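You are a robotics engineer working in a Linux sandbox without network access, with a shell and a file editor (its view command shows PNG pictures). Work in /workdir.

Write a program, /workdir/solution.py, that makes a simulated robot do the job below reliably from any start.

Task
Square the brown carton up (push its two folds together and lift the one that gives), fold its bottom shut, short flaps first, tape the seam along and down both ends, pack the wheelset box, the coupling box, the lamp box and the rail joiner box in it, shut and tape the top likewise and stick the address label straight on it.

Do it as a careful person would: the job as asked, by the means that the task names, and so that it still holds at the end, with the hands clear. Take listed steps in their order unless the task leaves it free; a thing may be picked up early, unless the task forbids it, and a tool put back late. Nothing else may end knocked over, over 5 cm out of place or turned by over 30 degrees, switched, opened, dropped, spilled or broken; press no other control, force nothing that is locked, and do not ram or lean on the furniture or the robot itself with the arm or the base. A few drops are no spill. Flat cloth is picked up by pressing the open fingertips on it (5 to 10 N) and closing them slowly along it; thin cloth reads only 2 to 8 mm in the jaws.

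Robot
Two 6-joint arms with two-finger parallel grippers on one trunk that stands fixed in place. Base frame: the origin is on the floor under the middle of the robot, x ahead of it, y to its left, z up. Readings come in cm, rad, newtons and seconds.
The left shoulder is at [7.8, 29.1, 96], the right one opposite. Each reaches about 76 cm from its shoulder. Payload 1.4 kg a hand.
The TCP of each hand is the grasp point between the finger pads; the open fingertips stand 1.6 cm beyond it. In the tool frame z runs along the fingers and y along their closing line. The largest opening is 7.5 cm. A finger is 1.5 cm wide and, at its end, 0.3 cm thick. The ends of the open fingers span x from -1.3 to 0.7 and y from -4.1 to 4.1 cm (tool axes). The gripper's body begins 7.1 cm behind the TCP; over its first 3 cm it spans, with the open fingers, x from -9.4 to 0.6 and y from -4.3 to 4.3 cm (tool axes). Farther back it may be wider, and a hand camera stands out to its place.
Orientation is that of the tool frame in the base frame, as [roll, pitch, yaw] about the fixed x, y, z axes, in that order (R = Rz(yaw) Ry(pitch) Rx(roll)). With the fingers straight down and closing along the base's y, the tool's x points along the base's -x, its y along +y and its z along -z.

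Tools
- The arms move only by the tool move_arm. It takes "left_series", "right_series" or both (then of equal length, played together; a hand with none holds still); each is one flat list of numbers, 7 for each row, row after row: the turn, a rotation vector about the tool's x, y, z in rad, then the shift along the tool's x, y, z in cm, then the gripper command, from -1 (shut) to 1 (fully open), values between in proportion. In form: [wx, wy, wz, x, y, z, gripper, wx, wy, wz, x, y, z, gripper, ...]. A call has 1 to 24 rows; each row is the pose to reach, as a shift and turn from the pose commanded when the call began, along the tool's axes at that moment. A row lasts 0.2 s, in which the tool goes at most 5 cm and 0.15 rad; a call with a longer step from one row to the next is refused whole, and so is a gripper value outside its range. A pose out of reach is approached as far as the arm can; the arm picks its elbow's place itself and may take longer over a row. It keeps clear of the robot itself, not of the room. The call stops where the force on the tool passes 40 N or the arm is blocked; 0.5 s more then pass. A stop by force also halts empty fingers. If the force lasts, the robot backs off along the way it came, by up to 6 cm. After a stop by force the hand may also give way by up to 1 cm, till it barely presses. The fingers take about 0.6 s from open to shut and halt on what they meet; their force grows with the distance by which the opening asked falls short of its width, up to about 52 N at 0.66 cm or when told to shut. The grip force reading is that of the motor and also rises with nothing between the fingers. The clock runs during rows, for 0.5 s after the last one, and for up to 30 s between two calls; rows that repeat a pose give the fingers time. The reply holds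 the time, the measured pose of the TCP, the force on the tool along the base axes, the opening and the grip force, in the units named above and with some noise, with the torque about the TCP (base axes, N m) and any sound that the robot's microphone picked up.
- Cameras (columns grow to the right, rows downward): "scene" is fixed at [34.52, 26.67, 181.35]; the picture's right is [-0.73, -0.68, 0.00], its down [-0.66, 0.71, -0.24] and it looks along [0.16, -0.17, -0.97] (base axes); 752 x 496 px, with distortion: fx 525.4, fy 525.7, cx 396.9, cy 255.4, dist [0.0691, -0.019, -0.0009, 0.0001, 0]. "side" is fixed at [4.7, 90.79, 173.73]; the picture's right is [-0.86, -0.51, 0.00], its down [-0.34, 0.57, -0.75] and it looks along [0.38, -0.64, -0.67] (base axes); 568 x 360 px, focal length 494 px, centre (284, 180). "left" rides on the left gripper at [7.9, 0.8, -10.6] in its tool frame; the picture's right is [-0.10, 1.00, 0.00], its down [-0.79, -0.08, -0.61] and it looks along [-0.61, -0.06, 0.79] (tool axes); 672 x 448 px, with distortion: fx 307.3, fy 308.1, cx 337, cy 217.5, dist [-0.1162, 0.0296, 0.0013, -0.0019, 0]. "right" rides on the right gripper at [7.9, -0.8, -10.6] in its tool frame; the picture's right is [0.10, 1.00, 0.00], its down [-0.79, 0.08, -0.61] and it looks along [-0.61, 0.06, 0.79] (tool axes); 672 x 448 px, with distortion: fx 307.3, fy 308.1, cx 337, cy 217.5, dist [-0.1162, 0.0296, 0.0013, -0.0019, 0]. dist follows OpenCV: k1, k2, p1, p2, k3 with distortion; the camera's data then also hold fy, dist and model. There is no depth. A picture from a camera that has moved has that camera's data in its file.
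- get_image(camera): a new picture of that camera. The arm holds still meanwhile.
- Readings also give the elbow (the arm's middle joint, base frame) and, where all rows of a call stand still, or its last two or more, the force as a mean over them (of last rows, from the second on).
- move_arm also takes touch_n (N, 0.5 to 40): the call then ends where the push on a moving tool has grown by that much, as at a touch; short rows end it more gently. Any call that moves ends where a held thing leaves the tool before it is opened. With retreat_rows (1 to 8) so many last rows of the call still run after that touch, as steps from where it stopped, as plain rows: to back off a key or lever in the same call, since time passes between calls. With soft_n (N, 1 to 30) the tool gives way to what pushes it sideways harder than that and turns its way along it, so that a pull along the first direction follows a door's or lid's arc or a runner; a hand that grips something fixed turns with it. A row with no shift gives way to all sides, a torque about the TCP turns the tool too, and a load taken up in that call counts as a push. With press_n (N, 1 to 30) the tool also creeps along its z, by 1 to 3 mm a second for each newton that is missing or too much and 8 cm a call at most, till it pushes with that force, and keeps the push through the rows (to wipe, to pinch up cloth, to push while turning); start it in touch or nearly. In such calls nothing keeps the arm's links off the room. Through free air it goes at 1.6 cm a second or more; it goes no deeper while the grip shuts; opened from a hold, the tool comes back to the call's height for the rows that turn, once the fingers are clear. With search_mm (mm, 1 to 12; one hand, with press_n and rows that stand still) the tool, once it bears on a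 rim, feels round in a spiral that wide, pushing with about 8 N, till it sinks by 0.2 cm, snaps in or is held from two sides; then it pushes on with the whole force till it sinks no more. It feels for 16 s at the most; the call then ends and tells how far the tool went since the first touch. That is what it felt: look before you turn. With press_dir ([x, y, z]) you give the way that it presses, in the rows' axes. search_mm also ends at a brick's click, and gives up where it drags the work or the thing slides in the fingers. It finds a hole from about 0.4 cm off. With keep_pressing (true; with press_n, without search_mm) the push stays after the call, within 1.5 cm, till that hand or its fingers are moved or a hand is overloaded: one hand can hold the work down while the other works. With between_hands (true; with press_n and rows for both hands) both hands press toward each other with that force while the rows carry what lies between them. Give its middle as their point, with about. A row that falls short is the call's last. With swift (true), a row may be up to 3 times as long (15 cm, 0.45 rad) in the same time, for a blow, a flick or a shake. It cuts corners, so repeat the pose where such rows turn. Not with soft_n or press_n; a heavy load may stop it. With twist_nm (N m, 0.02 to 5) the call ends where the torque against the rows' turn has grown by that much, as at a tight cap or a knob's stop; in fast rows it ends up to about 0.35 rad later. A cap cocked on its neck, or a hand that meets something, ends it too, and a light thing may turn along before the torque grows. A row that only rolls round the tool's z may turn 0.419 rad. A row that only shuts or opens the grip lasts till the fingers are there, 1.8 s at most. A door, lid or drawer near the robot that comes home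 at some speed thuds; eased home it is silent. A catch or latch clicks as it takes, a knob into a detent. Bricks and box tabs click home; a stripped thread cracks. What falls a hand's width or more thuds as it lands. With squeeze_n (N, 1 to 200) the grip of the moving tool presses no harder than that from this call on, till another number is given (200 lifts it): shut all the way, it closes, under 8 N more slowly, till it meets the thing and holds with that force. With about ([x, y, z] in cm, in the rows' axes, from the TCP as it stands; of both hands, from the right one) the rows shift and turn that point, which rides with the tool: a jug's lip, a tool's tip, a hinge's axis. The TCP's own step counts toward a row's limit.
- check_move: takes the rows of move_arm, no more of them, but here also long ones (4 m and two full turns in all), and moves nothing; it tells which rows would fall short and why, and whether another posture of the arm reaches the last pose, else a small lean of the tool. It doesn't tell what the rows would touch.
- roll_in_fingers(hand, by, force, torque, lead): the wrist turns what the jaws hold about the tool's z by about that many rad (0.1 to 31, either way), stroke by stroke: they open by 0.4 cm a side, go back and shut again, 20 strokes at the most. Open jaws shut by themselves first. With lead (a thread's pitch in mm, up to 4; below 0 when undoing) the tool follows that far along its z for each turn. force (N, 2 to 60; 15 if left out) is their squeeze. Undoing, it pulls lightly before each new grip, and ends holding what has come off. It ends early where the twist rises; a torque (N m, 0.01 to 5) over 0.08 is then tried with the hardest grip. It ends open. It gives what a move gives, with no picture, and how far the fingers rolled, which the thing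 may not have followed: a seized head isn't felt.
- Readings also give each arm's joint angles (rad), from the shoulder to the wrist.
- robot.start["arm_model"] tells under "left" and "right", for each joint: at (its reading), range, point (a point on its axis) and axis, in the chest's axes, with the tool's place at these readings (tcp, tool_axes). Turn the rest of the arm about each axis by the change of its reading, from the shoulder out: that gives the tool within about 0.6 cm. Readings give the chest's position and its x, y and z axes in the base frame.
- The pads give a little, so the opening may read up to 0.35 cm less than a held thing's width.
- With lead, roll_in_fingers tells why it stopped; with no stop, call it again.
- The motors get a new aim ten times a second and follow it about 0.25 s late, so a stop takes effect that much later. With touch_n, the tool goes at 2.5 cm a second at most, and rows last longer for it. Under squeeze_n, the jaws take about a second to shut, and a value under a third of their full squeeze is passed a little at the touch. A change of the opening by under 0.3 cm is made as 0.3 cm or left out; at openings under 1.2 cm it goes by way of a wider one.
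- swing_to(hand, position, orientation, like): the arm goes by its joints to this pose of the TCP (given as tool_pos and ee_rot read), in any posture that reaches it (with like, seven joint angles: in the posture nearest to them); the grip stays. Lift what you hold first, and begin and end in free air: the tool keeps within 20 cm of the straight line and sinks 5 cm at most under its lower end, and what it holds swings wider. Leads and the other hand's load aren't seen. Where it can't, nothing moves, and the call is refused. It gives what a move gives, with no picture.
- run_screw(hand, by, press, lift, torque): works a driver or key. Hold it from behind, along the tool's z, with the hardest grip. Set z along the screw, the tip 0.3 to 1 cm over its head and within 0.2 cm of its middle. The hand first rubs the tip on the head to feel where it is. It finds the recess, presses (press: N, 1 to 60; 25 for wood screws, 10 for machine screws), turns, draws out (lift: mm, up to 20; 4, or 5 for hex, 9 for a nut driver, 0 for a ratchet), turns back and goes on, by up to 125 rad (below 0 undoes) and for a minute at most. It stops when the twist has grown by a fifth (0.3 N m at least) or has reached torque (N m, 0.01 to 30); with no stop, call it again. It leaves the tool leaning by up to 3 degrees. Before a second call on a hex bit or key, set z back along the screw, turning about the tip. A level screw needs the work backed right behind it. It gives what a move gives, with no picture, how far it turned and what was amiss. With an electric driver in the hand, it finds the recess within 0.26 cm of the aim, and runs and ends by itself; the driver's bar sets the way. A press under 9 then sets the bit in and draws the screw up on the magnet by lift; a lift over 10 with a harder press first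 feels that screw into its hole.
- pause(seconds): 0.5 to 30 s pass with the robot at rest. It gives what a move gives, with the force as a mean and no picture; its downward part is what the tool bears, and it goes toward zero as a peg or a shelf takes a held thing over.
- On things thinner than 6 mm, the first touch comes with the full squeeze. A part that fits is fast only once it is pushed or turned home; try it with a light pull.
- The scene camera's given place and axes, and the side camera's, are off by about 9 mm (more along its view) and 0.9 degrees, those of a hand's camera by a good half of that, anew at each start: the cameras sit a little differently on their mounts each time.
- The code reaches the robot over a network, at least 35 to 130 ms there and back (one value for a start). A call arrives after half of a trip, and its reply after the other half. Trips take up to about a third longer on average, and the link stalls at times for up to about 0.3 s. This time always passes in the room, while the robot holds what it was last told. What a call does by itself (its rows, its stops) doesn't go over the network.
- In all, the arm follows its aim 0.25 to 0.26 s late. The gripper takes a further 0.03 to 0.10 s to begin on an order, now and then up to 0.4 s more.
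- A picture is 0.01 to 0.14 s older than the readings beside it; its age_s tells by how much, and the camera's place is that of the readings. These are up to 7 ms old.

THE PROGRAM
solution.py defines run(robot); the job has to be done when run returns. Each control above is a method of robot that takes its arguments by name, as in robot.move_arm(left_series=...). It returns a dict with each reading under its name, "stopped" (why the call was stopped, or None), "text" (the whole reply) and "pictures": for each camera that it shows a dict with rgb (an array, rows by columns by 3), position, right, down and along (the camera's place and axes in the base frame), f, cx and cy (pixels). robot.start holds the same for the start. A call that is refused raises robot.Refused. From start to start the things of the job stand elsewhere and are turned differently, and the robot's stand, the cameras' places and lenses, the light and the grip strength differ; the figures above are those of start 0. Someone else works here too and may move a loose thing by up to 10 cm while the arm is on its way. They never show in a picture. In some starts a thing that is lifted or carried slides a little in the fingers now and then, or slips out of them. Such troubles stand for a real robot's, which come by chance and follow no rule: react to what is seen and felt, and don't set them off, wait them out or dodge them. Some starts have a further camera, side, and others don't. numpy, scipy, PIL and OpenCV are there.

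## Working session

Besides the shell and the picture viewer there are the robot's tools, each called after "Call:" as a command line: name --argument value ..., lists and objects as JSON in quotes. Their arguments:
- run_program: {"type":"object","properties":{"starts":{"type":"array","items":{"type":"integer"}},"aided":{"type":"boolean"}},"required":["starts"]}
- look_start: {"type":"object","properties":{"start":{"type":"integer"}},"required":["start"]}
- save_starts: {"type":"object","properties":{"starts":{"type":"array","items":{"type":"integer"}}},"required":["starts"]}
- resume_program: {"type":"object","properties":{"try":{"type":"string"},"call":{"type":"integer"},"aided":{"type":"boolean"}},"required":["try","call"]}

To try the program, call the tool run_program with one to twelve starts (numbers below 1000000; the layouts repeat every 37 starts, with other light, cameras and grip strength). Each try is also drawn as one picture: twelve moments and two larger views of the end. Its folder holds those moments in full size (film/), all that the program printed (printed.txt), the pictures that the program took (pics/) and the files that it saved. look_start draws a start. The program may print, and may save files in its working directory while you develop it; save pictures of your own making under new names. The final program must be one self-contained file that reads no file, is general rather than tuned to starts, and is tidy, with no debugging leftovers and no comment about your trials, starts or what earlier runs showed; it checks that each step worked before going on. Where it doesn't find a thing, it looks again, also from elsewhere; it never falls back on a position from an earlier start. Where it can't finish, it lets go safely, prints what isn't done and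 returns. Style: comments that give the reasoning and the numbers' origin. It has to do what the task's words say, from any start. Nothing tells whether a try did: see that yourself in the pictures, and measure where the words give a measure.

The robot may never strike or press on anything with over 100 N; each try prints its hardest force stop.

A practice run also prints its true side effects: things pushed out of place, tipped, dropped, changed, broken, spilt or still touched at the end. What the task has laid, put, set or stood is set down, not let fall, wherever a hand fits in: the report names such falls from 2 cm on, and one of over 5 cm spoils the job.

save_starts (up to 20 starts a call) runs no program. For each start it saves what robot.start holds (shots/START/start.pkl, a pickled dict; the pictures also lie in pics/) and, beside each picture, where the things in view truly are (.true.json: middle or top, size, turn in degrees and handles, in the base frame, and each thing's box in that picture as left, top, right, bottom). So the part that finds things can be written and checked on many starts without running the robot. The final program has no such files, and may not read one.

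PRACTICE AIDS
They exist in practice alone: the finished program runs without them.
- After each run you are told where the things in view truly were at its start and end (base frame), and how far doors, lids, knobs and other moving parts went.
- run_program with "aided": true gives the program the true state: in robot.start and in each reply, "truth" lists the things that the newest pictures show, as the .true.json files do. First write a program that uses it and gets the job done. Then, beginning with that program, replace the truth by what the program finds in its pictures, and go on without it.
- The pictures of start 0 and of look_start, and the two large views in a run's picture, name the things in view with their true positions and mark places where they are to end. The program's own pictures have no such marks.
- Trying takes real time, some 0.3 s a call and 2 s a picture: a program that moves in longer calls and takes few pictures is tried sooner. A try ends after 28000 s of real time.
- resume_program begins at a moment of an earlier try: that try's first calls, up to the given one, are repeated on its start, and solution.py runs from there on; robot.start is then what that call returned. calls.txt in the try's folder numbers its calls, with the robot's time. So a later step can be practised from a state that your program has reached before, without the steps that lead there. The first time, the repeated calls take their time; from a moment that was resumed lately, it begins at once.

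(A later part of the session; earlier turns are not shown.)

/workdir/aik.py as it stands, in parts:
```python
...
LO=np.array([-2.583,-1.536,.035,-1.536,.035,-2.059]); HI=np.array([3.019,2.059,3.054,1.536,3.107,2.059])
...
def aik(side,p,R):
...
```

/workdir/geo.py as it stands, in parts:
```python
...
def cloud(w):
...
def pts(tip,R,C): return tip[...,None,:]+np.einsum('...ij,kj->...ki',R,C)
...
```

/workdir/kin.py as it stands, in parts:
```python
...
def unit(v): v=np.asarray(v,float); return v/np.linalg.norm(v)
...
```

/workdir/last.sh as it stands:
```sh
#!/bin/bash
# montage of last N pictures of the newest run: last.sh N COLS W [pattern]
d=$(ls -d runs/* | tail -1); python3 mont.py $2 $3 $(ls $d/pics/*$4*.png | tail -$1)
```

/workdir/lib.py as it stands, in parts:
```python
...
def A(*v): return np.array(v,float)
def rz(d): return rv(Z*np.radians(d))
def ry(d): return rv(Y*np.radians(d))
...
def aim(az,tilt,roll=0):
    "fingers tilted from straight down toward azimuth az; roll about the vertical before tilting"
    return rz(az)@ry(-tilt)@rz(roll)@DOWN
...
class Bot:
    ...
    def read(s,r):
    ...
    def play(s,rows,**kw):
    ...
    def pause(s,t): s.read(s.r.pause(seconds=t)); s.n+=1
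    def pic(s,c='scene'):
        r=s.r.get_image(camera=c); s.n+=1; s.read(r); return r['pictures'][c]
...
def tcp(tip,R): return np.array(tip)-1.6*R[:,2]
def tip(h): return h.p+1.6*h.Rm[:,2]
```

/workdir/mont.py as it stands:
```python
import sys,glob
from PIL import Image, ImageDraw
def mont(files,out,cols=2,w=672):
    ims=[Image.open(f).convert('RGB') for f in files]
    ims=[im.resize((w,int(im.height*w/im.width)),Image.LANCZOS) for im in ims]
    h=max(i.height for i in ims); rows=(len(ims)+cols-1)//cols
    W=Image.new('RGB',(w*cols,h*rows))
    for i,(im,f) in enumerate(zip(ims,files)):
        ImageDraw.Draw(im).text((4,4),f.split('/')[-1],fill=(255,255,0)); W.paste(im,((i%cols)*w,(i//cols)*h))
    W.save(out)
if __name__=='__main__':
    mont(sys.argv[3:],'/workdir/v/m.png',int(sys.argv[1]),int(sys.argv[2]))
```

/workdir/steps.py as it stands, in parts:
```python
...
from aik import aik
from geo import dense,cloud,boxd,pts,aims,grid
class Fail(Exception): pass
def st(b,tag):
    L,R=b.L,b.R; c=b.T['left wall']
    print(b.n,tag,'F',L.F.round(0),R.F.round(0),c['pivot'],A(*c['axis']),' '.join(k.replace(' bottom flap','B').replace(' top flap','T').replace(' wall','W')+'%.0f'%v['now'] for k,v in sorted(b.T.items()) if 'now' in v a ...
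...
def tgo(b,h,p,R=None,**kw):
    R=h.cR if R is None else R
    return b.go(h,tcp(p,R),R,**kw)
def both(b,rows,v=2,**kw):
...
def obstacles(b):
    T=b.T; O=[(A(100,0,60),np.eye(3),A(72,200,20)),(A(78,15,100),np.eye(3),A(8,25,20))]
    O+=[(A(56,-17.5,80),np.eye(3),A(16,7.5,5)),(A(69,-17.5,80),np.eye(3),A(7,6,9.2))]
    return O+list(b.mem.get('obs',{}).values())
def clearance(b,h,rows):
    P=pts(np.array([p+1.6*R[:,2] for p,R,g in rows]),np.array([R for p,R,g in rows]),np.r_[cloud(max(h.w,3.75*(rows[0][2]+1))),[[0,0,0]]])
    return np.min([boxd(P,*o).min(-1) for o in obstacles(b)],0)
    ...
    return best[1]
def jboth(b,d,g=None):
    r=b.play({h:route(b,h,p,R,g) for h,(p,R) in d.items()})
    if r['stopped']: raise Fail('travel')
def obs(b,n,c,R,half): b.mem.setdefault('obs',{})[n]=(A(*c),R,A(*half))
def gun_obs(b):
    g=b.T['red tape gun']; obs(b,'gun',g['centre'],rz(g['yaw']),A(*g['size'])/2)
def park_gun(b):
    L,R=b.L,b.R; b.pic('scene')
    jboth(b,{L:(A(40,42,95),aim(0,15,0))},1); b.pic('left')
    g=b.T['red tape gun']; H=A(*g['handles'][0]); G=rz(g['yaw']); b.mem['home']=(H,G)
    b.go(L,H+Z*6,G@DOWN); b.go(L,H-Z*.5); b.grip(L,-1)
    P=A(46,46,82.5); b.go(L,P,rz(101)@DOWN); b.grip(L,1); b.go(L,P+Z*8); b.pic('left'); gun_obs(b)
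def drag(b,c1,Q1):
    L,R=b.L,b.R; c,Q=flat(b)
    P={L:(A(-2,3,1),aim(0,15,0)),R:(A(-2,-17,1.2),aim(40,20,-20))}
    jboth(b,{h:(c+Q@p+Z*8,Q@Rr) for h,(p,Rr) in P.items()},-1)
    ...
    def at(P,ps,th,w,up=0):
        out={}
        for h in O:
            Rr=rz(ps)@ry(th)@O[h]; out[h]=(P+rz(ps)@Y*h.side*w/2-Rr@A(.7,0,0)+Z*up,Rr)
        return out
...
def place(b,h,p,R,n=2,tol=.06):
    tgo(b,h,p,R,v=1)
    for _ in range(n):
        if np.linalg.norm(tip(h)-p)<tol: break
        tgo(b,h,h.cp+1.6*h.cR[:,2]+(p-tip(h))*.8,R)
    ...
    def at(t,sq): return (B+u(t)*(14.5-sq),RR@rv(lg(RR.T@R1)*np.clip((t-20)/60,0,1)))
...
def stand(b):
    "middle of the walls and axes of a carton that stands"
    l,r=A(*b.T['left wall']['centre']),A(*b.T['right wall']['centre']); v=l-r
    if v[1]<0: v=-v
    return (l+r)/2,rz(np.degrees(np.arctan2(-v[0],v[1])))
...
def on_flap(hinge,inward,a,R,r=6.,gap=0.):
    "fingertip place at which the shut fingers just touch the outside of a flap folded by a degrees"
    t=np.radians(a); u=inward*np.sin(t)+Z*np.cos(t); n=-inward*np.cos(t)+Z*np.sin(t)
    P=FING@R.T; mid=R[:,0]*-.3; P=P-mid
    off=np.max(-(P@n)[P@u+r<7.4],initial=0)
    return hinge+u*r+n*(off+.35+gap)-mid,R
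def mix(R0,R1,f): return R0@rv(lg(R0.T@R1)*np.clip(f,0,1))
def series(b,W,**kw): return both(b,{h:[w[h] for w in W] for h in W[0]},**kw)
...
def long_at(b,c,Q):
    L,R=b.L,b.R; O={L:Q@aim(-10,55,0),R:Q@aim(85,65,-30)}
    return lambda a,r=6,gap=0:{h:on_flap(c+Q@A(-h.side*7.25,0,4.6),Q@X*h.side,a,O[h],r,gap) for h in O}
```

Call:
resume_program --try "039_start31" --call 65 --aided true

```text
start 31: the program ran to its end; ended at 181 s after 20 calls; force stops 0; side effects: carton right is still touched; carton left is still touched; carton left bottom is still touched; picture: runs/040_start31/film.png
truly, at the start (base frame, cm): brown carton middle [48.0, 20.5, 80.2], turned -90.0 degrees; wheelset box middle [45.0, -12.7, 83.1], turned 0.0 degrees; brown carton inside top [44.0, 20.5, 87.6], turned -90.0 degrees; coupling box middle [44.9, -22.1, 82.6], turned 2.0 degrees; lamp box middle [55.3, -12.7, 82.8], turned -2.0 degrees; rail joiner box middle [55.0, -22.1, 82.7], turned -2.0 degrees; address label middle [67.0, -17.5, 88.9], turned -90.0 degrees; spares board middle [56.0, -17.5, 80.7], turned -90.0 degrees; brown carton back bottom flap middle [39.7, 6.0, 81.1], turned to 0.0 degrees (shut 90.0, open 0.0); brown carton right bottom flap middle [40.1, 2.7, 80.4], turned to -0.0 degrees (shut 90.0, open 0.0); brown carton front bottom flap middle [39.7, 20.5, 80.2], turned to 0.0 degrees (shut 90.0, open 0.0); brown carton left bottom flap middle [40.1, 23.8, 80.8], turned to 0.0 degrees (shut 90.0, open 0.0); brown carton back wall middle [48.0, 6.0, 81.1], turned to 178.0 degrees (shut 90.0, open 0.0); label feeder middle [69.6, -17.5, 85.1], turned -90.0 degrees; brown carton right wall middle [48.0, 2.7, 80.4], turned to 2.0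 degrees (shut 90.0, open 0.0); brown carton left wall middle [48.0, 23.8, 80.8], turned to 2.0 degrees (shut 90.0, open 0.0)
truly, at the end (base frame, cm): brown carton middle [31.3, 11.1, 79.3], turned -40.0 degrees; wheelset box middle [45.0, -12.7, 83.1], turned 0.0 degrees; coupling box middle [44.9, -22.1, 82.6], turned 2.0 degrees; lamp box middle [55.3, -12.7, 82.8], turned -2.0 degrees; rail joiner box middle [55.0, -22.1, 82.7], turned -2.0 degrees; address label middle [67.0, -17.5, 88.9], turned -90.0 degrees; brown carton right top flap middle [39.9, 10.8, 92.0], turned to -0.0 degrees (shut 90.0, open 0.0); brown carton back top flap middle [29.3, 17.4, 94.9], turned to 0.5 degrees (shut 90.0, open 0.0); brown carton right wall middle [35.7, 4.5, 89.9], turned to 88.2 degrees (shut 90.0, open 0.0); brown carton front top flap middle [35.7, 17.7, 81.6], turned to 1.3 degrees (shut 90.0, open 0.0); brown carton back wall middle [24.8, 10.8, 92.7], turned to 91.8 degrees (shut 90.0, open 0.0); brown carton right bottom flap middle [30.4, 2.8, 87.3], turned to 78.6 degrees (shut 90.0, open 0.0); brown carton left top flap middle [24.6, 23.6, 84.3], turned to -0.0 degrees (shut 90.0, open 0.0); brown carton back bottom flap middle [20.4, 4.2, 90.5], turned to -1.2 degrees (shut 90.0, open 0.0); brown carton left wall middle [20.4, 17.3, 82.1], turned to 88.2 degrees (shut 90.0, open 0.0); brown carton left bottom flap middle [20.3, 11.1, 81.9], turned to 74.7 degrees (shut 90.0, open 0.0)
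truly, parts that move: brown carton back bottom flap turns from 90 (shut) to 0 (open) degrees: 0 at the start, -1.5 to 0 on the way, -1.2 at the end; brown carton right bottom flap turns from 90 (shut) to 0 (open) degrees: -0 at the start, -0 to 132.9 on the way, 78.6 at the end; brown carton front bottom flap turns from 90 (shut) to 0 (open) degrees: 0 at the start, -2.1 to 0 on the way, -1.4 at the end; brown carton left bottom flap turns from 90 (shut) to 0 (open) degrees: 0 at the start, 0 to 126.4 on the way, 74.7 at the end; brown carton back wall turns from 90 (shut) to 0 (open) degrees: 178 at the start, 91.8 to 178 on the way, 91.8 at the end; brown carton right wall turns from 90 (shut) to 0 (open) degrees: 2 at the start, 2 to 88.2 on the way, 88.2 at the end; brown carton left wall turns from 90 (shut) to 0 (open) degrees: 2 at the start, 2 to 88.2 on the way, 88.2 at the end; brown carton right top flap turns from 90 (shut) to 0 (open) degrees: -0 at the start, -0 to -0 on the way, -0 at the end
66 top F [0. 0. 3.] [3. 1. 1.] [55.8, 22.9, 91.9] [0. 0. 1.] frontB-2 leftB126 leftW87 rightB132
68 back F [-2. -0.  0.] [ 0.  0. -1.] [55.7, 22.9, 91.9] [0. 0. 1.] leftB76 leftW87 rightB80
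69 free F [-3. -1. -1.] [-1.  0. -1.] [55.7, 22.9, 91.9] [0. 0. 1.] leftB76 leftW87 rightB80
   route tight left -0.47588912505336395
71 pinch 21.71 F [0. 3. 2.] [-2. -3.  1.] [55.7, 22.9, 91.9] [0. 0. 1.] leftB76 leftW87 rightB80
73 path 21.65 F [ 0.  2. -1.] [ 3. -2. -1.] [55.8, 23.0, 92.2] [ 0.   -0.01  1.  ] leftB76 leftW87 rightB80
   !! ['left hand out of reach, approached as far as the arm can: row 8 (row 8: joint 4 at its end (1 is at the shoulder); short by 0.8 cm']
74 path 21.63 F [1. 3. 0.] [-4. -5.  1.] [57.3, 19.6, 91.9] [0. 0. 1.] leftB76 leftW87 rightB80
75 path 21.66 F [ 6.  6. -0.] [-3. -5.  4.] [57.3, 19.8, 91.9] [0. 0. 1.] leftB76 leftW87 rightB80
76 let go F [-2. -0. -0.] [-0. -0. -0.] [57.0, 19.4, 92.0] [0. 0. 1.] leftB76 leftW87 rightB80
[45.5  14.65 91.95] [0.85 0.53 0.  ]
   route tight left -4.301571587479457
80 0 F [-1.  0. -0.] [ 2.  1. -0.] [17.6, 17.0, 88.8] [-0.54 -0.79 -0.28] leftB76 leftW87 rightB79
81 15 F [-0.  1. -1.] [2. 1. 0.] [17.6, 17.0, 88.8] [-0.54 -0.79 -0.28] leftB76 leftW87 rightB79
82 30 F [-1.  1. -1.] [1. 2. 1.] [17.6, 17.0, 88.8] [-0.54 -0.79 -0.28] leftB76 leftW87 rightB79
83 60 F [-0. -0. -0.] [2. 1. 1.] [17.6, 17.0, 88.8] [-0.54 -0.79 -0.28] leftB76 leftW87 rightB79
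84 90 F [-0.  1.  0.] [ 4. -2.  5.] [17.4, 17.1, 88.7] [-0.53 -0.8  -0.27] leftB76 leftW88 rightB79
```

```bash
cd /workdir
cat > plan.py <<'E'
from geo import *
def afk(side,q):
    "q (...,6) -> TCP, R, centres of balls along the arm"
    q=np.asarray(q,float); az=-q[...,0]; o=np.zeros_like(az)
    r=np.stack([np.cos(az),np.sin(az),o],-1); l=np.stack([-np.sin(az),np.cos(az),o],-1)
    def d(a): return r*np.sin(a)[...,None]+Z*np.cos(a)[...,None]
    a2=q[...,1]; a4=a2+q[...,2]; a=a4+q[...,3]
    E=A(6,30*side,96)+2*r+26.4*d(a2); E2=E+6*d(a4-np.pi/2); V=E2+24.5*d(a4); W=V+7.4*d(a)
    t=(q[...,4]-np.pi/2)[...,None]; z=d(a)*np.cos(t)+l*np.sin(t)
    x0=d(a+np.pi/2); k=q[...,5][...,None]; x=x0*np.cos(k)-np.cross(z,x0)*np.sin(k)
    return W+16.63*z+4.4*x,np.stack([x,np.cross(z,x),z],-1),np.stack([E2,E2*.75+V*.25,(E2+V)/2,E2*.25+V*.75,V,W,W-5.5*x0,(V+W)/2-5*x0],-2)
BALL=4.2
def shape(side,q,w):
    p,R,B=afk(side,q); C=np.r_[cloud(w),[[.7,w/2,0],[.7,-w/2,0],[-1.3,w/2,0],[-1.3,-w/2,0]]]
    return np.concatenate([pts(p+1.6*R[...,2],R,C),B],-2),np.r_[np.zeros(len(C)),np.full(B.shape[-2],BALL)]
def rrt(side,q0,q1,w,boxes,other,extra=None,want=2.5,seed=0):
    "joint path q0..q1 clear of boxes and the other arm's balls"
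    rng=np.random.default_rng(seed); Bc,BR,Bh=(np.array(x) for x in zip(*boxes))
    def gaps(q):
        P,rad=shape(side,q,w)
        if extra is not None:
            p,R,_=afk(side,q); P=np.concatenate([P,pts(p,R,extra[0])],-2); rad=np.r_[rad,extra[1]]
        d=np.abs(np.einsum('nkbi,bij->nkbj',P[:,:,None]-Bc,BR))-Bh
        g=(np.linalg.norm(np.maximum(d,0),axis=-1)+np.minimum(d.max(-1),0)-rad[:,None]).min(1)
        go=(np.linalg.norm(P[:,:,None]-other[0],axis=-1)-rad[:,None]-other[1]-1).min((1,2))
        return np.c_[g,go],P
    ge,Pe=gaps(np.array([q0,q1]))
    def free(a,b):
        n=int(np.abs((b-a)*WT).sum()/2.)+1; q=a+(b-a)*np.arange(1,n+1)[:,None]/n
        g,P=gaps(q); far=np.linalg.norm(P[:,None]-Pe,axis=-1).max(-1)
        ok=(g>=np.minimum(want,(ge-.25+.2*far[...,None]).min(1))).all(1)
        return q[:n if ok.all() else ok.argmin()],ok.all()
    lo,hi=np.maximum(LO+.06,[-1.3,-.8,0,-2,0,-3]),np.minimum(HI-.06,[1.3,1.5,2.6,2,4,3])
    path=[q0,q1]
    if not free(q0,q1)[1]:
        trees=[[(q0,None)],[(q1,None)]]
        def grow(T,goal):
            node=min(T,key=lambda n:np.abs((n[0]-goal)*WT).sum()); q,ok=free(node[0],goal)
            if len(q): node=(q[-1],node); T.append(node)
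            return node,ok
        for i in range(1500):
            T,U=trees[i%2],trees[1-i%2]; base=T[rng.integers(len(T))][0]
            a,_=grow(T,np.clip(base+rng.normal(size=6)*rng.choice([3,8])/WT,lo,hi)); c,ok=grow(U,a[0])
            if ok: break
        else: return None
        def chain(n): return [n[0]]+(chain(n[1]) if n[1] else [])
        path=chain(a)[::-1]+chain(c)[1:]
        if i%2: path=path[::-1]
        for _ in range(40):
            i,j=sorted(rng.integers(len(path)-1,size=2))
            if i==j: continue
            a,c=(path[k]+(path[k+1]-path[k])*rng.random() for k in (i,j))
            if free(a,c)[1]: path=path[:i+1]+[a,c]+path[j+1:]
    return path
WT=np.array([45,45,35,24,18,10.])
def path_rows(side,path,g,v=4.):
    q=np.concatenate([a+(b-a)*np.linspace(0,1,40)[:,None] for a,b in zip(path,path[1:])])
    p,R,_=afk(side,q); from scipy.spatial.transform import Rotation as Ro
    step=np.maximum(np.linalg.norm(np.diff(p,axis=0),axis=1)/v,(Ro.from_matrix(R[:-1]).inv()*Ro.from_matrix(R[1:])).magnitude()/.13)
    s=np.r_[0,np.cumsum(step+1e-9)]; u=np.linspace(0,s[-1],int(s[-1])+2)[1:]
    p,R,_=afk(side,np.stack([np.interp(u,s,q[:,k]) for k in range(6)],-1))
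    return [(a,b,g) for a,b in zip(p,R)]
if __name__=='__main__':
    rng=np.random.default_rng(0)
    for i in range(4):
        q=np.array([0,.3,1.5,0,1.57,0])+rng.uniform(-1,1,6)*[1,.5,.8,1.2,1.2,2]
        p,R,B=afk(1,q); print((aik(1,p,R)[0]-q).round(3))
    print(afk(1,[0.449,0.129,1.485,1.525,1.569,0.445]))
E
python3 plan.py
python3 - <<'E'
s=open('/workdir/steps.py').read()
i=s.index('def clearance'); j=s.index('def obs(')
s=s[:i]+'''def jboth(b,d,g=None):
    "travel, one arm after the other"
    for order in (list(d),list(d)[::-1]):
        q={h:aik(h.side,h.cp,h.cR)[0] for h in (b.L,b.R)}; plan=[]
        for h in order:
            o=b.R if h is b.L else b.L; p,Rr=d[h]; q1,m,_=aik(h.side,tcp(p,Rr),Rr); gg=h.g if g is None else g
            if m<0: print('   UNREACHABLE',h.name,p,m,q1)
            P,rad=shape(o.side,q[o],o.w); path=rrt(h.side,q[h],q1,max(h.w,3.75*(gg+1)),obstacles(b),(P,rad+.5),b.mem.get('held',{}).get(h.name))
            if path is None: break
            plan.append((h,path_rows(h.side,path,gg))); q[h]=q1
        else: break
    else: raise Fail('no way')
    for h,rows in plan:
        if b.play({h:rows})['stopped']: raise Fail('travel')
'''+s[j:]
s=s.replace("from geo import dense","from plan import *\nfrom geo import dense")
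open('/workdir/steps.py','w').write(s)
E
cat runs/040*/calls.txt | tail -22 | cut -c1-100
```

```text
[ 0.  0. -0.  0.  0.  0.]
[-0.  0. -0.  0.  0. -0.]
[ 0.  0. -0.  0.  0.  0.]
[ 0. -0.  0. -0.  0. -0.]
(array([ 28.79,  16.88, 103.08]), array([[-1.,  0.,  0.],
       [ 0.,  1., -0.],
       [-0., -0., -1.]]), array([[ 11.09,  27.55, 128.18],
       [ 16.61,  24.89, 127.91],
       [ 22.12,  22.23, 127.65],
       [ 27.63,  19.58, 127.38],
       [ 33.15,  16.92, 127.12],
       [ 33.16,  16.91, 119.72],
       [ 38.12,  14.52, 119.73],
       [ 37.66,  14.75, 123.43]]))
64 130.1 s pause
65 131.8 s move_arm
66 135.8 s move_arm
67 151.5 s pause
68 153.7 s move_arm
69 155.1 s move_arm
70 160.4 s move_arm
71 162.0 s move_arm
72 162.9 s move_arm
73 163.8 s move_arm
74 166.2 s move_arm
75 167.2 s move_arm
76 168.1 s move_arm
77 168.2 s get_image
78 172.5 s move_arm
79 172.6 s get_image
80 174.2 s move_arm
81 175.7 s move_arm
82 176.9 s move_arm
83 178.8 s move_arm
84 180.7 s move_arm
85 180.8 s get_image
```

```bash
cd /workdir; cat > solution.py <<'E'
import sys; sys.path.insert(0,'/workdir')
from steps import *
def run(robot):
    b=Bot(robot); L,R=b.L,b.R; b.verbose=False
    c,Q=stand(b); print(c,Q[0]); obs(b,'carton',c,Q,(7.6,11,12)); at=long_at(b,c,Q)
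    jboth(b,at(0,6,3),-1); b.pic('side')
    series(b,[at(0,6,1),at(0)],v=.7); st(b,0)
    for a in (15,30,60,90):
        series(b,[at(a-10),at(a)],v=.7); st(b,a)
    b.pic('side')
E
```

```text
(no output)
```

Call:
resume_program --try "040_start31" --call 76 --aided true

```text
start 31: the program ran to its end; ended at 189 s after 10 calls; force stops 1, the hardest at 49 N; side effects: carton front bottom is still touched; carton back bottom is still touched; picture: runs/041_start31/film.png
truly, at the start (base frame, cm): brown carton middle [48.0, 20.5, 80.2], turned -90.0 degrees; wheelset box middle [45.0, -12.7, 83.1], turned 0.0 degrees; brown carton inside top [44.0, 20.5, 87.6], turned -90.0 degrees; coupling box middle [44.9, -22.1, 82.6], turned 2.0 degrees; lamp box middle [55.3, -12.7, 82.8], turned -2.0 degrees; rail joiner box middle [55.0, -22.1, 82.7], turned -2.0 degrees; address label middle [67.0, -17.5, 88.9], turned -90.0 degrees; spares board middle [56.0, -17.5, 80.7], turned -90.0 degrees; brown carton back bottom flap middle [39.7, 6.0, 81.1], turned to 0.0 degrees (shut 90.0, open 0.0); brown carton right bottom flap middle [40.1, 2.7, 80.4], turned to -0.0 degrees (shut 90.0, open 0.0); brown carton front bottom flap middle [39.7, 20.5, 80.2], turned to 0.0 degrees (shut 90.0, open 0.0); brown carton left bottom flap middle [40.1, 23.8, 80.8], turned to 0.0 degrees (shut 90.0, open 0.0); brown carton back wall middle [48.0, 6.0, 81.1], turned to 178.0 degrees (shut 90.0, open 0.0); label feeder middle [69.6, -17.5, 85.1], turned -90.0 degrees; brown carton right wall middle [48.0, 2.7, 80.4], turned to 2.0 degrees (shut 90.0, open 0.0); brown carton left wall middle [48.0, 23.8, 80.8], turned to 2.0 degrees (shut 90.0,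 open 0.0)
truly, at the end (base frame, cm): brown carton middle [42.4, 16.7, 91.9], turned -123.0 degrees; wheelset box middle [45.0, -12.7, 83.1], turned 0.0 degrees; brown carton inside top [48.6, 12.6, 95.8], turned -123.0 degrees; coupling box middle [44.9, -22.1, 82.6], turned 2.0 degrees; lamp box middle [55.3, -12.7, 82.8], turned -2.0 degrees; rail joiner box middle [55.0, -22.1, 82.7], turned -2.0 degrees; address label middle [67.0, -17.5, 88.9], turned -90.0 degrees; brown carton front bottom flap middle [42.9, 16.3, 100.1], turned to 8.8 degrees (shut 90.0, open 0.0); brown carton back bottom flap middle [54.4, 8.9, 100.1], turned to 9.5 degrees (shut 90.0, open 0.0); brown carton left bottom flap middle [52.6, 18.5, 96.9], turned to 76.2 degrees (shut 90.0, open 0.0); brown carton back wall middle [54.9, 8.6, 91.9], turned to 89.5 degrees (shut 90.0, open 0.0); brown carton right bottom flap middle [44.8, 6.8, 96.7], turned to 80.2 degrees (shut 90.0, open 0.0); brown carton left wall middle [54.6, 21.5, 91.9], turned to 90.5 degrees (shut 90.0, open 0.0); brown carton right wall middle [42.8, 3.7, 91.9], turned to 90.5 degrees (shut 90.0, open 0.0); brown carton front top flap middle [42.2, 16.8, 83.6], turned to -5.1 degrees (shut 90.0, open 0.0); brown carton back top flap middle [54.6, 8.8, 83.6], turned to 6.4 degrees (shut 90.0, open 0.0)
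truly, parts that move: brown carton back bottom flap turns from 90 (shut) to 0 (open) degrees: 0 at the start, -1.4 to 12 on the way, 9.5 at the end; brown carton right bottom flap turns from 90 (shut) to 0 (open) degrees: -0 at the start, -0 to 132.9 on the way, 80.2 at the end; brown carton front bottom flap turns from 90 (shut) to 0 (open) degrees: 0 at the start, -2.1 to 15.6 on the way, 8.8 at the end; brown carton left bottom flap turns from 90 (shut) to 0 (open) degrees: 0 at the start, 0 to 126.4 on the way, 76.2 at the end; brown carton back wall turns from 90 (shut) to 0 (open) degrees: 178 at the start, 89.4 to 178 on the way, 89.5 at the end; brown carton right wall turns from 90 (shut) to 0 (open) degrees: 2 at the start, 2 to 90.6 on the way, 90.5 at the end; brown carton left wall turns from 90 (shut) to 0 (open) degrees: 2 at the start, 2 to 90.6 on the way, 90.5 at the end; brown carton right top flap turns from 90 (shut) to 0 (open) degrees: -0 at the start, -0 to -0 on the way, -0 at the end
[45.5  14.65 91.95] [0.85 0.53 0.  ]
81 0 F [-1. -0. -1.] [4. 2. 1.] [56.9, 19.5, 91.9] [0. 0. 1.] leftB76 leftW87 rightB80
82 15 F [-4.  2. -0.] [ 3. -1.  1.] [57.3, 19.2, 91.9] [0. 0. 1.] backB8 frontB8 leftB76 leftW89 rightB80
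83 30 F [-10.   8.   9.] [10. -4.  2.] [58.0, 18.8, 91.9] [0. 0. 1.] backB11 backT5 frontB14 frontT-4 leftB76 leftW90 rightB80
84 60 F [-20.  14.  22.] [ 21. -12.   4.] [59.6, 17.7, 91.5] [0. 0. 1.] backB12 backT19 frontB16 frontT-18 leftB77 leftW90 rightB80
   stopped stopped in row 3 (left hand): the force on the tool passed its limit at 49 
85 90 F [-4.  2.  3.] [ 0. -3.  3.] [60.6, 17.4, 91.9] [0. 0. 1.] backB9 backT7 frontB9 frontT-5 leftB76 leftW91 rightB80
```

```bash
cd /workdir
cat > solution.py <<'E'
import sys; sys.path.insert(0,'/workdir')
from steps import *
def run(robot):
    b=Bot(robot); L,R=b.L,b.R; b.verbose=False
    c,Q=stand(b)
    O0={L:Q@ry(-20)@aim(-90,50,0),R:Q@ry(-12)@aim(90,50,0)}
    O1={L:Q@ry(-20)@aim(-90,24,0),R:Q@ry(-18)@aim(90,26,0)}
    def at(a,r=5.7,gap=0): return {h:on_flap(c+Q@A(.5,h.side*10.4,4.15),-Q@Y*h.side,a,mix(O0[h],O1[h],(a-70)/55),r,gap) for h in O0}
    series(b,[at(140)],v=.7); st(b,'top')
    for k in range(3): b.pause(30); st(b,'dwell')
    series(b,[at(a) for a in range(130,69,-10)],v=.5); st(b,'back')
    for k in (5,25): b.pause(k); st(b,'rest')
    series(b,[at(a) for a in range(80,141,10)],v=2); st(b,'top')
    series(b,[at(a) for a in range(130,59,-10)],v=4); st(b,'back')
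    for k in range(4): series(b,[at(a) for a in [*range(80,141,10),140,*range(130,79,-10)]],v=2)
    series(b,[at(65)]); st(b,'worked')
E
```

```text
(no output)
```

Call:
resume_program --try "040_start31" --call 66 --aided true

```text
start 31: the program ran to its end; ended at 283 s after 14 calls; force stops 0; side effects: none; picture: runs/042_start31/film.png
truly, at the start (base frame, cm): brown carton middle [48.0, 20.5, 80.2], turned -90.0 degrees; wheelset box middle [45.0, -12.7, 83.1], turned 0.0 degrees; brown carton inside top [44.0, 20.5, 87.6], turned -90.0 degrees; coupling box middle [44.9, -22.1, 82.6], turned 2.0 degrees; lamp box middle [55.3, -12.7, 82.8], turned -2.0 degrees; rail joiner box middle [55.0, -22.1, 82.7], turned -2.0 degrees; address label middle [67.0, -17.5, 88.9], turned -90.0 degrees; spares board middle [56.0, -17.5, 80.7], turned -90.0 degrees; brown carton back bottom flap middle [39.7, 6.0, 81.1], turned to 0.0 degrees (shut 90.0, open 0.0); brown carton right bottom flap middle [40.1, 2.7, 80.4], turned to -0.0 degrees (shut 90.0, open 0.0); brown carton front bottom flap middle [39.7, 20.5, 80.2], turned to 0.0 degrees (shut 90.0, open 0.0); brown carton left bottom flap middle [40.1, 23.8, 80.8], turned to 0.0 degrees (shut 90.0, open 0.0); brown carton back wall middle [48.0, 6.0, 81.1], turned to 178.0 degrees (shut 90.0, open 0.0); label feeder middle [69.6, -17.5, 85.1], turned -90.0 degrees; brown carton right wall middle [48.0, 2.7, 80.4], turned to 2.0 degrees (shut 90.0, open 0.0); brown carton left wall middle [48.0, 23.8, 80.8], turned to 2.0 degrees (shut 90.0, open 0.0)
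truly, at the end (base frame, cm): brown carton middle [39.7, 15.1, 91.9], turned -97.0 degrees; brown carton inside top [47.0, 14.2, 95.9], turned -97.0 degrees; coupling box middle [44.9, -22.1, 82.6], turned 2.0 degrees; lamp box middle [55.3, -12.7, 82.8], turned -2.0 degrees; rail joiner box middle [55.0, -22.1, 82.7], turned -2.0 degrees; address label middle [67.0, -17.5, 88.9], turned -90.0 degrees; brown carton right bottom flap middle [46.2, 6.9, 96.5], turned to 82.7 degrees (shut 90.0, open 0.0); brown carton left bottom flap middle [47.7, 20.9, 96.8], turned to 78.4 degrees (shut 90.0, open 0.0); brown carton right wall middle [45.6, 3.2, 91.9], turned to 87.3 degrees (shut 90.0, open 0.0); brown carton left wall middle [48.4, 24.4, 91.9], turned to 87.3 degrees (shut 90.0, open 0.0); brown carton back bottom flap middle [54.4, 12.6, 100.2], turned to -1.3 degrees (shut 90.0, open 0.0); brown carton front bottom flap middle [39.6, 15.1, 100.2], turned to -1.5 degrees (shut 90.0, open 0.0); brown carton back wall middle [54.3, 12.6, 91.9], turned to 92.7 degrees (shut 90.0, open 0.0); brown carton right top flap middle [45.6, 3.2, 84.0], turned to -0.0 degrees (shut 90.0, open 0.0); brown carton left top flap middle [48.4, 24.4, 84.0], turned to -0.0 degrees (shut 90.0, open 0.0); brown carton back top flap middle [54.3, 12.6, 83.6], turned to 0.7 degrees (shut 90.0, open 0.0)
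truly, parts that move: brown carton back bottom flap turns from 90 (shut) to 0 (open) degrees: 0 at the start, -1.4 to 0 on the way, -1.3 at the end; brown carton right bottom flap turns from 90 (shut) to 0 (open) degrees: -0 at the start, -0 to 137.3 on the way, 82.7 at the end; brown carton front bottom flap turns from 90 (shut) to 0 (open) degrees: 0 at the start, -2.1 to 0 on the way, -1.5 at the end; brown carton left bottom flap turns from 90 (shut) to 0 (open) degrees: 0 at the start, 0 to 130 on the way, 78.4 at the end; brown carton back wall turns from 90 (shut) to 0 (open) degrees: 178 at the start, 92.6 to 178 on the way, 92.7 at the end; brown carton right wall turns from 90 (shut) to 0 (open) degrees: 2 at the start, 2 to 87.4 on the way, 87.3 at the end; brown carton left wall turns from 90 (shut) to 0 (open) degrees: 2 at the start, 2 to 87.4 on the way, 87.3 at the end; brown carton right top flap turns from 90 (shut) to 0 (open) degrees: -0 at the start, -0 to -0 on the way, -0 at the end
67 top F [ 0. -1.  2.] [4. 4. 2.] [55.7, 22.9, 91.9] [0. 0. 1.] frontB-2 leftB129 leftW87 rightB136
68 dwell F [ 0. -1.  3.] [2. 1. 0.] [55.7, 22.9, 91.9] [0. 0. 1.] frontB-2 leftB130 leftW87 rightB136
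69 dwell F [-0. -1.  3.] [-0.  1.  1.] [55.7, 22.9, 91.9] [0. 0. 1.] frontB-2 leftB130 leftW87 rightB136
70 dwell F [ 0. -1.  2.] [-0.  1.  1.] [55.7, 22.9, 91.9] [0. 0. 1.] frontB-2 leftB130 leftW87 rightB136
71 back F [-1. -0.  0.] [-3. -1. -1.] [55.6, 22.9, 91.9] [0. 0. 1.] leftB78 leftW87 rightB82
72 rest F [-1.  0.  1.] [-1.  1.  0.] [55.6, 22.9, 91.9] [0. 0. 1.] leftB78 leftW87 rightB82
73 rest F [-0. -1. -0.] [-0.  0. -0.] [55.6, 22.9, 91.9] [0. 0. 1.] leftB78 leftW87 rightB82
74 top F [-1. -2.  2.] [3. 2. 1.] [55.6, 22.9, 91.9] [0. 0. 1.] frontB-2 leftB129 leftW87 rightB137
75 back F [-2. -1. -1.] [ 1.  1. -0.] [55.6, 23.0, 91.9] [0. 0. 1.] leftB78 leftW87 rightB83
80 worked F [-2. -0. -1.] [4. 2. 2.] [55.5, 23.0, 91.9] [0. 0. 1.] leftB78 leftW87 rightB83
```

```bash
cd /workdir
cat > s5.py <<'E'
from plan import *
for c in (A(46.8,13.9,91.9),A(46.8,18,91.9),A(46.8,16,84.6)):
 for psi in (0,-10):
  Q=rz(psi); print(c,psi,'A',[round(float(aik(1,c+Q@A(-3.3,0,4+dz)-1.6*(Q@aim(0,t,0))[:,2],Q@aim(0,t,0))[1]),2) for dz in (0,4) for t in (15,20,25)])
  for sx in (1,-1):
    out=[]
    for az in (45,60,75,90):
      for sg in (1,-1):
        # face normal: down, inward by 20, toward the middle by 5
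        n=Q@unit(A(-sx*np.tan(np.radians(20)),.08,-1)); d=Q@rz(az)@X; d=unit(d-n*(d@n))
        z=d*np.cos(.21)+n*np.sin(.21); y=sg*(n*np.cos(.21)-d*np.sin(.21)); R=np.column_stack([np.cross(y,z),y,z])
        m=min(aik(-1,c+Q@A(sx*(7.25-7.4*np.sin(t)),-10.5,4.6+7.4*np.cos(t)+u)+d*4-n*1.2+R[:,0]*2-1.6*z,R)[1] for t,u in ((0,3),(0,0),(.8,-1.5),(1.57,-1.5)))
        out.append(f'{az}{"+" if sg>0 else "-"}{m:.2f}')
    print('   B',sx,*out)
E
python3 s5.py
```

```text
[46.8 13.9 91.9] 0 A [0.36, 0.49, 0.61, 0.19, 0.32, 0.45]
   B 1 45+0.59 45-0.30 60+0.59 60-0.36 75+0.52 75-0.31 90+0.33 90-0.10
   B -1 45+0.14 45-0.19 60+0.23 60-0.34 75+0.12 75-0.56 90+-0.08 90-0.46
[46.8 13.9 91.9] -10 A [0.39, 0.52, 0.65, 0.21, 0.35, 0.49]
   B 1 45+0.77 45-0.20 60+0.71 60-0.26 75+0.66 75-0.31 90+0.52 90-0.33
   B -1 45+0.12 45-0.14 60+0.21 60-0.28 75+0.14 75-0.47 90+0.01 90-0.67
[46.8 18.  91.9] 0 A [0.4, 0.53, 0.65, 0.23, 0.36, 0.49]
   B 1 45+0.43 45-0.27 60+0.45 60-0.33 75+0.40 75-0.20 90+0.28 90-0.01
   B -1 45+0.22 45-0.25 60+0.23 60-0.40 75+0.13 75-0.61 90+-0.04 90-0.53
[46.8 18.  91.9] -10 A [0.42, 0.55, 0.67, 0.25, 0.38, 0.51]
   B 1 45+0.60 45-0.17 60+0.68 60-0.24 75+0.69 75-0.28 90+0.59 90-0.30
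   B -1 45+0.21 45-0.21 60+0.22 60-0.34 75+0.15 75-0.52 90+0.03 90-0.75
[46.8 16.  84.6] 0 A [0.67, 0.79, 0.91, 0.52, 0.64, 0.76]
   B 1 45+0.70 45-0.28 60+0.64 60-0.34 75+0.58 75-0.39 90+0.36 90-0.21
   B -1 45+-0.02 45-0.01 60+0.06 60-0.16 75+0.13 75-0.38 90+-0.06 90-0.50
[46.8 16.  84.6] -10 A [0.68, 0.82, 0.95, 0.53, 0.66, 0.79]
   B 1 45+0.78 45-0.18 60+0.66 60-0.25 75+0.57 75-0.29 90+0.51 90-0.31
   B -1 45+-0.04 45--0.05 60+0.02 60-0.08 75+0.15 75-0.27 90+0.02 90-0.54
```

```bash
cd /workdir; cat >> steps.py <<'E'
def face(Q,side,sx,az,sg,slope=20,along=.08):
    "pose whose flat finger side presses down and inward on the corner of the long flap sx at the end `side`"
    n=Q@unit(A(-sx*np.tan(np.radians(slope)),-side*along,-1)); d=Q@rz(az)@X; d=unit(d-n*(d@n))
    z=d*np.cos(.21)+n*np.sin(.21); y=sg*(n*np.cos(.21)-d*np.sin(.21)); R=np.column_stack([np.cross(y,z),y,z])
    return R,d*4-n*1.1+R[:,0]*1.2
E
cat > s5.py <<'E'
from steps import *
for c in (A(46.8,13.9,91.9),A(46.8,18,91.9),A(46.8,16,84.6)):
 for psi in (0,-10):
  Q=rz(psi); out=[]
  for az in (-60,-45,-30,0):
    for sg in (1,-1):
      R,o=face(Q,1,-1,az,sg)
      m=min(aik(1,tcp(c+Q@A(-(7.25-7.4*np.sin(t)),10.5,4.6+7.4*np.cos(t)+u)+o,R),R)[1] for t,u in ((0,3),(0,0),(.8,-1.5),(1.57,-1.5)))
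      out.append(f'{az}{"+" if sg>0 else "-"} {m:.2f} |')
  print(c,psi,*out)
E
python3 s5.py
cat > solution.py <<'E'
import sys; sys.path.insert(0,'/workdir')
from steps import *
def run(robot):
    b=Bot(robot); L,R=b.L,b.R; b.verbose=False
    c,Q=stand(b); obs(b,'carton',c,Q,(7.6,11,12))
    RB,o=face(Q,-1,1,70,1)
    def at(a,u): t=np.radians(a); return c+Q@A(7.4-7.4*np.sin(t),-10.5,4.6+7.4*np.cos(t)+u)+o
    both(b,{h:[(tip(h)+Z*4,h.cR)] for h in (L,R)})
    jboth(b,{R:(at(0,3),RB)},-1)
    RA=Q@aim(0,17,0); P=c+Q@A(-3.3,0,4.5)
    b.mem['obs'].pop('carton')
    for k,s in (('n',-1),('f',1)): obs(b,k,c+Q@X*s*7.4,Q,(.3,10.6,12))
    obs(b,'carton',c-Z*3,Q,(7.6,11,9))
    jboth(b,{L:(P+Z*4,RA)},1)
    place(b,L,P+Z*2.5,RA); b.pic('left'); tgo(b,L,L.cp+1.6*L.cR[:,2]-Z*3.4,v=.7); st(b,'held'); b.pic('left'); b.pic('side')
    for a,u in ((0,0),(4,-.7),(12,-1.4),(25,-1.5),(40,-1.5),(60,-1.5)):
        tgo(b,R,at(a,u),RB,v=.6); st(b,f'{a} {tip(R)-at(a,0)}')
    b.pic('side')
E
```

```text
[46.8 13.9 91.9] 0 -60+ 0.18 | -60- -0.01 | -45+ -0.03 | -45- -0.20 | -30+ -0.16 | -30- -0.28 | 0+ -0.28 | 0- -0.22 |
[46.8 13.9 91.9] -10 -60+ -0.07 | -60- -0.11 | -45+ -0.01 | -45- -0.17 | -30+ -0.10 | -30- -0.23 | 0+ -0.20 | 0- -0.19 |
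[46.8 18.  91.9] 0 -60+ 0.07 | -60- -0.05 | -45+ -0.05 | -45- -0.22 | -30+ -0.17 | -30- -0.29 | 0+ -0.28 | 0- -0.24 |
[46.8 18.  91.9] -10 -60+ -1.37 | -60- -1.13 | -45+ -0.07 | -45- -0.22 | -30+ -0.11 | -30- -0.25 | 0+ -0.20 | 0- -0.20 |
[46.8 16.  84.6] 0 -60+ -0.07 | -60- -0.30 | -45+ -0.29 | -45- -0.50 | -30+ -0.44 | -30- -0.60 | 0+ -0.60 | 0- -0.55 |
[46.8 16.  84.6] -10 -60+ -1.57 | -60- -1.40 | -45+ -0.27 | -45- -0.44 | -30+ -0.34 | -30- -0.51 | 0+ -0.49 | 0- -0.50 |
```

Call:
resume_program --try "040_start31" --call 68 --aided true

```text
start 31: the program ran to its end; ended at 176 s after 17 calls; force stops 0; side effects: carton left bottom is still touched; carton right bottom is still touched; carton back bottom is still touched; picture: runs/043_start31/film.png
truly, at the start (base frame, cm): brown carton middle [48.0, 20.5, 80.2], turned -90.0 degrees; wheelset box middle [45.0, -12.7, 83.1], turned 0.0 degrees; brown carton inside top [44.0, 20.5, 87.6], turned -90.0 degrees; coupling box middle [44.9, -22.1, 82.6], turned 2.0 degrees; lamp box middle [55.3, -12.7, 82.8], turned -2.0 degrees; rail joiner box middle [55.0, -22.1, 82.7], turned -2.0 degrees; address label middle [67.0, -17.5, 88.9], turned -90.0 degrees; spares board middle [56.0, -17.5, 80.7], turned -90.0 degrees; brown carton back bottom flap middle [39.7, 6.0, 81.1], turned to 0.0 degrees (shut 90.0, open 0.0); brown carton right bottom flap middle [40.1, 2.7, 80.4], turned to -0.0 degrees (shut 90.0, open 0.0); brown carton front bottom flap middle [39.7, 20.5, 80.2], turned to 0.0 degrees (shut 90.0, open 0.0); brown carton left bottom flap middle [40.1, 23.8, 80.8], turned to 0.0 degrees (shut 90.0, open 0.0); brown carton back wall middle [48.0, 6.0, 81.1], turned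 to 178.0 degrees (shut 90.0, open 0.0); label feeder middle [69.6, -17.5, 85.1], turned -90.0 degrees; brown carton right wall middle [48.0, 2.7, 80.4], turned to 2.0 degrees (shut 90.0, open 0.0); brown carton left wall middle [48.0, 23.8, 80.8], turned to 2.0 degrees (shut 90.0, open 0.0)
truly, at the end (base frame, cm): brown carton middle [39.0, 15.3, 91.9], turned -99.0 degrees; wheelset box middle [45.0, -12.7, 83.1], turned 0.0 degrees; brown carton inside top [46.3, 14.1, 95.8], turned -99.0 degrees; coupling box middle [44.9, -22.1, 82.6], turned 2.0 degrees; lamp box middle [55.3, -12.7, 82.8], turned -2.0 degrees; rail joiner box middle [55.0, -22.1, 82.7], turned -2.0 degrees; address label middle [67.0, -17.5, 88.9], turned -90.0 degrees; brown carton front bottom flap middle [38.9, 15.3, 100.1], turned to -1.5 degrees (shut 90.0, open 0.0); brown carton left bottom flap middle [47.4, 20.8, 95.6], turned to 97.1 degrees (shut 90.0, open 0.0); brown carton right bottom flap middle [45.2, 6.9, 95.5], turned to 98.4 degrees (shut 90.0, open 0.0); brown carton back bottom flap middle [51.9, 12.8, 99.7], turned to 28.1 degrees (shut 90.0, open 0.0); brown carton back wall middle [53.6, 12.5, 91.9], turned to 91.4 degrees (shut 90.0, open 0.0); brown carton left wall middle [48.0, 24.4, 91.9], turned to 88.6 degrees (shut 90.0, open 0.0); brown carton right wall middle [44.6, 3.3, 91.9], turned to 88.6 degrees (shut 90.0, open 0.0); brown carton front top flap middle [39.4, 15.2, 83.6], turned to 5.7 degrees (shut 90.0, open 0.0); brown carton left top flap middle [48.1, 24.4, 84.0], turned to -0.0 degrees (shut 90.0, open 0.0)
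truly, parts that move: brown carton back bottom flap turns from 90 (shut) to 0 (open) degrees: 0 at the start, -1.4 to 28.1 on the way, 28.1 at the end; brown carton right bottom flap turns from 90 (shut) to 0 (open) degrees: -0 at the start, -0 to 132.9 on the way, 98.4 at the end; brown carton front bottom flap turns from 90 (shut) to 0 (open) degrees: 0 at the start, -2.1 to 0 on the way, -1.5 at the end; brown carton left bottom flap turns from 90 (shut) to 0 (open) degrees: 0 at the start, 0 to 126.4 on the way, 97.1 at the end; brown carton back wall turns from 90 (shut) to 0 (open) degrees: 178 at the start, 91.4 to 178 on the way, 91.4 at the end; brown carton right wall turns from 90 (shut) to 0 (open) degrees: 2 at the start, 2 to 88.6 on the way, 88.6 at the end; brown carton left wall turns from 90 (shut) to 0 (open) degrees: 2 at the start, 2 to 88.6 on the way, 88.6 at the end; brown carton right top flap turns from 90 (shut) to 0 (open) degrees: -0 at the start, -0 to -0 on the way, -0 at the end
76 held F [ 2. -1.  2.] [ 1.  1. -0.] [55.7, 22.9, 91.9] [0. 0. 1.] leftB97 leftW87 rightB99
79 0 [0.05 0.07 0.17] F [ 1. -0.  2.] [0. 1. 1.] [55.7, 22.9, 91.9] [0. 0. 1.] leftB97 leftW87 rightB98
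80 4 [0.25 0.16 0.27] F [ 1. -1.  2.] [1. 1. 2.] [55.7, 22.9, 91.9] [0. 0. 1.] leftB97 leftW87 rightB98
81 12 [0.67 0.15 0.49] F [ 2. -0.  2.] [ 3. -1.  5.] [55.7, 22.9, 91.9] [0. 0. 1.] backB4 leftB97 leftW87 rightB98
82 25 [ 0.99 -0.01  1.02] F [-0. -0.  3.] [ 4. -0.  4.] [55.5, 22.9, 91.9] [0. 0. 1.] backB10 frontT3 leftB97 leftW87 rightB99
83 40 [ 1.27 -0.01  2.03] F [ 0. -0.  1.] [ 3. -0.  6.] [55.2, 22.9, 91.9] [0. 0. 1.] backB15 frontT5 leftB97 leftW88 rightB98
84 60 [1.22 0.06 3.39] F [1. 0. 1.] [ 1. -3. 10.] [55.1, 22.9, 91.9] [0. 0. 1.] backB28 frontT6 leftB97 leftW89 rightB98
```

```bash
cd /workdir; ./last.sh 4 2 620
```

```text
(no output)
```

View /workdir/v/m.png

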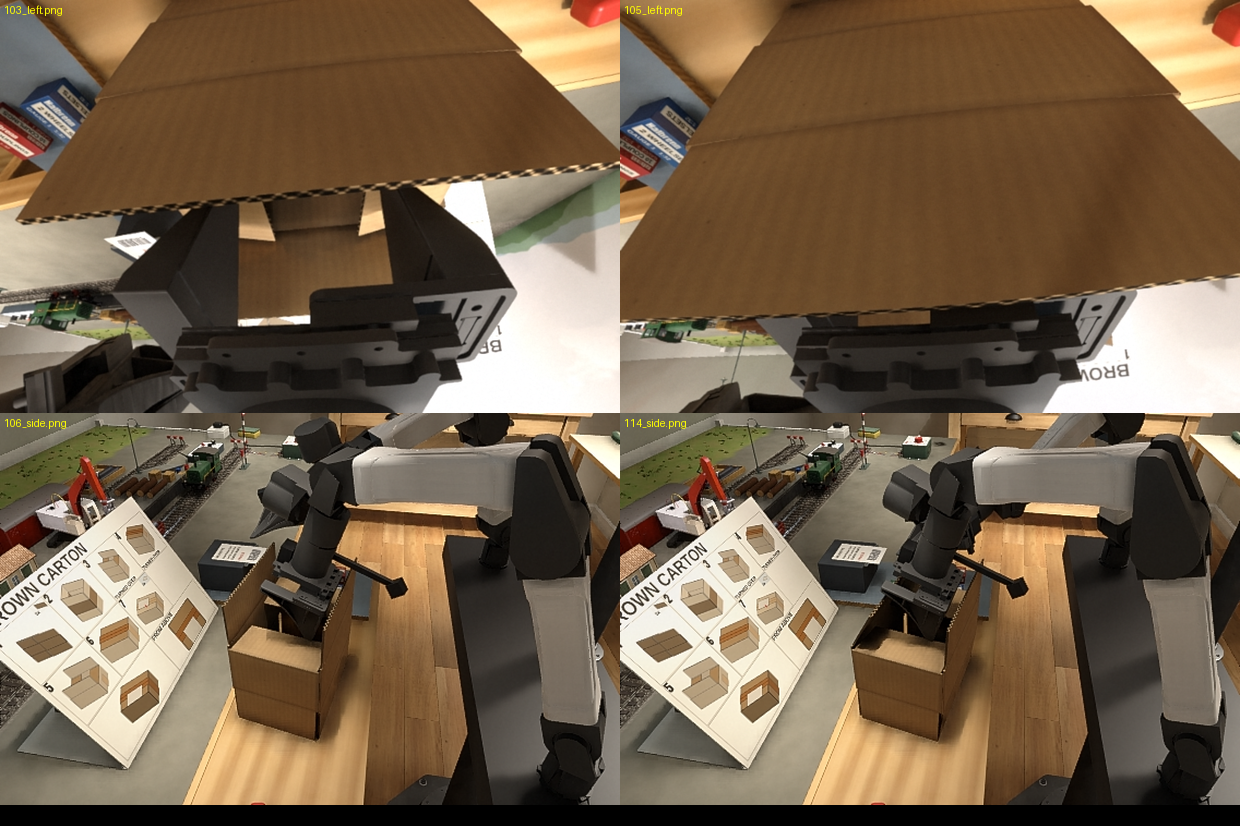

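```bash
cd /workdir; cat > solution.py <<'E'
import sys; sys.path.insert(0,'/workdir')
from steps import *
def run(robot):
    b=Bot(robot); L,R=b.L,b.R; b.verbose=False
    c,Q=A(46.9,13.7,91.9),rz(-7.5)
    RB,o=face(Q,-1,1,70,1)
    def at(a,u): t=np.radians(a); return c+Q@A(7.4-7.4*np.sin(t),-10.5,4.6+7.4*np.cos(t)+u)+o
    for a,u in ((66,-2),(72,-2.4)):
        tgo(b,R,at(a,u),RB,v=.6); st(b,f'{a} {tip(R)-at(a,0)}')
    b.go(L,L.cp+Z*2-Q@X*.8,v=1); st(b,'lifted')
    b.go(L,L.cp+Z*9-Q@X*1.5,v=2); st(b,'out')
    tgo(b,R,at(90,-3),RB,v=.6); st(b,f'90 {tip(R)-at(90,0)}')
    tgo(b,R,at(90,3)+Q@X*2,RB,v=1.5); tgo(b,R,at(45,3),RB); st(b,'off')
    c,Q=stand(b); b.mem['obs'].pop('f'); b.mem['obs'].pop('n'); obs(b,'n',c-Q@X*7.4,Q,(.3,10.6,12)); obs(b,'f',c+Q@A(4,0,6.5),Q,(3.4,10.6,2.5))
    RH=Q@aim(70,38,0); P=c+Q@A(2.6,-2,4.95); RL=Q@aim(-20,55,0)
    near=lambda a,gap=0:on_flap(c+Q@A(-7.25,4,4.6),Q@X,a,RL,6.2,gap)
    jboth(b,{L:near(0,3),R:(P+Z*5.5,RH)},-1)
    tgo(b,R,P,v=1); st(b,'shut'); tgo(b,R,P-Z*1.5+RH[:,2]*.5,v=.5); st(b,f'press {tip(R)-P}')
    tgo(b,R,P-Z*2.5+RH[:,2]*.5,v=.5); st(b,f'press {tip(R)-P}'); b.pic('side')
    for a in (0,10,20,35,60,90):
        series(b,[{L:near(x)} for x in (a-10,a)],v=.6); st(b,a)
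    b.pic('side')
E
```

```text
(no output)
```

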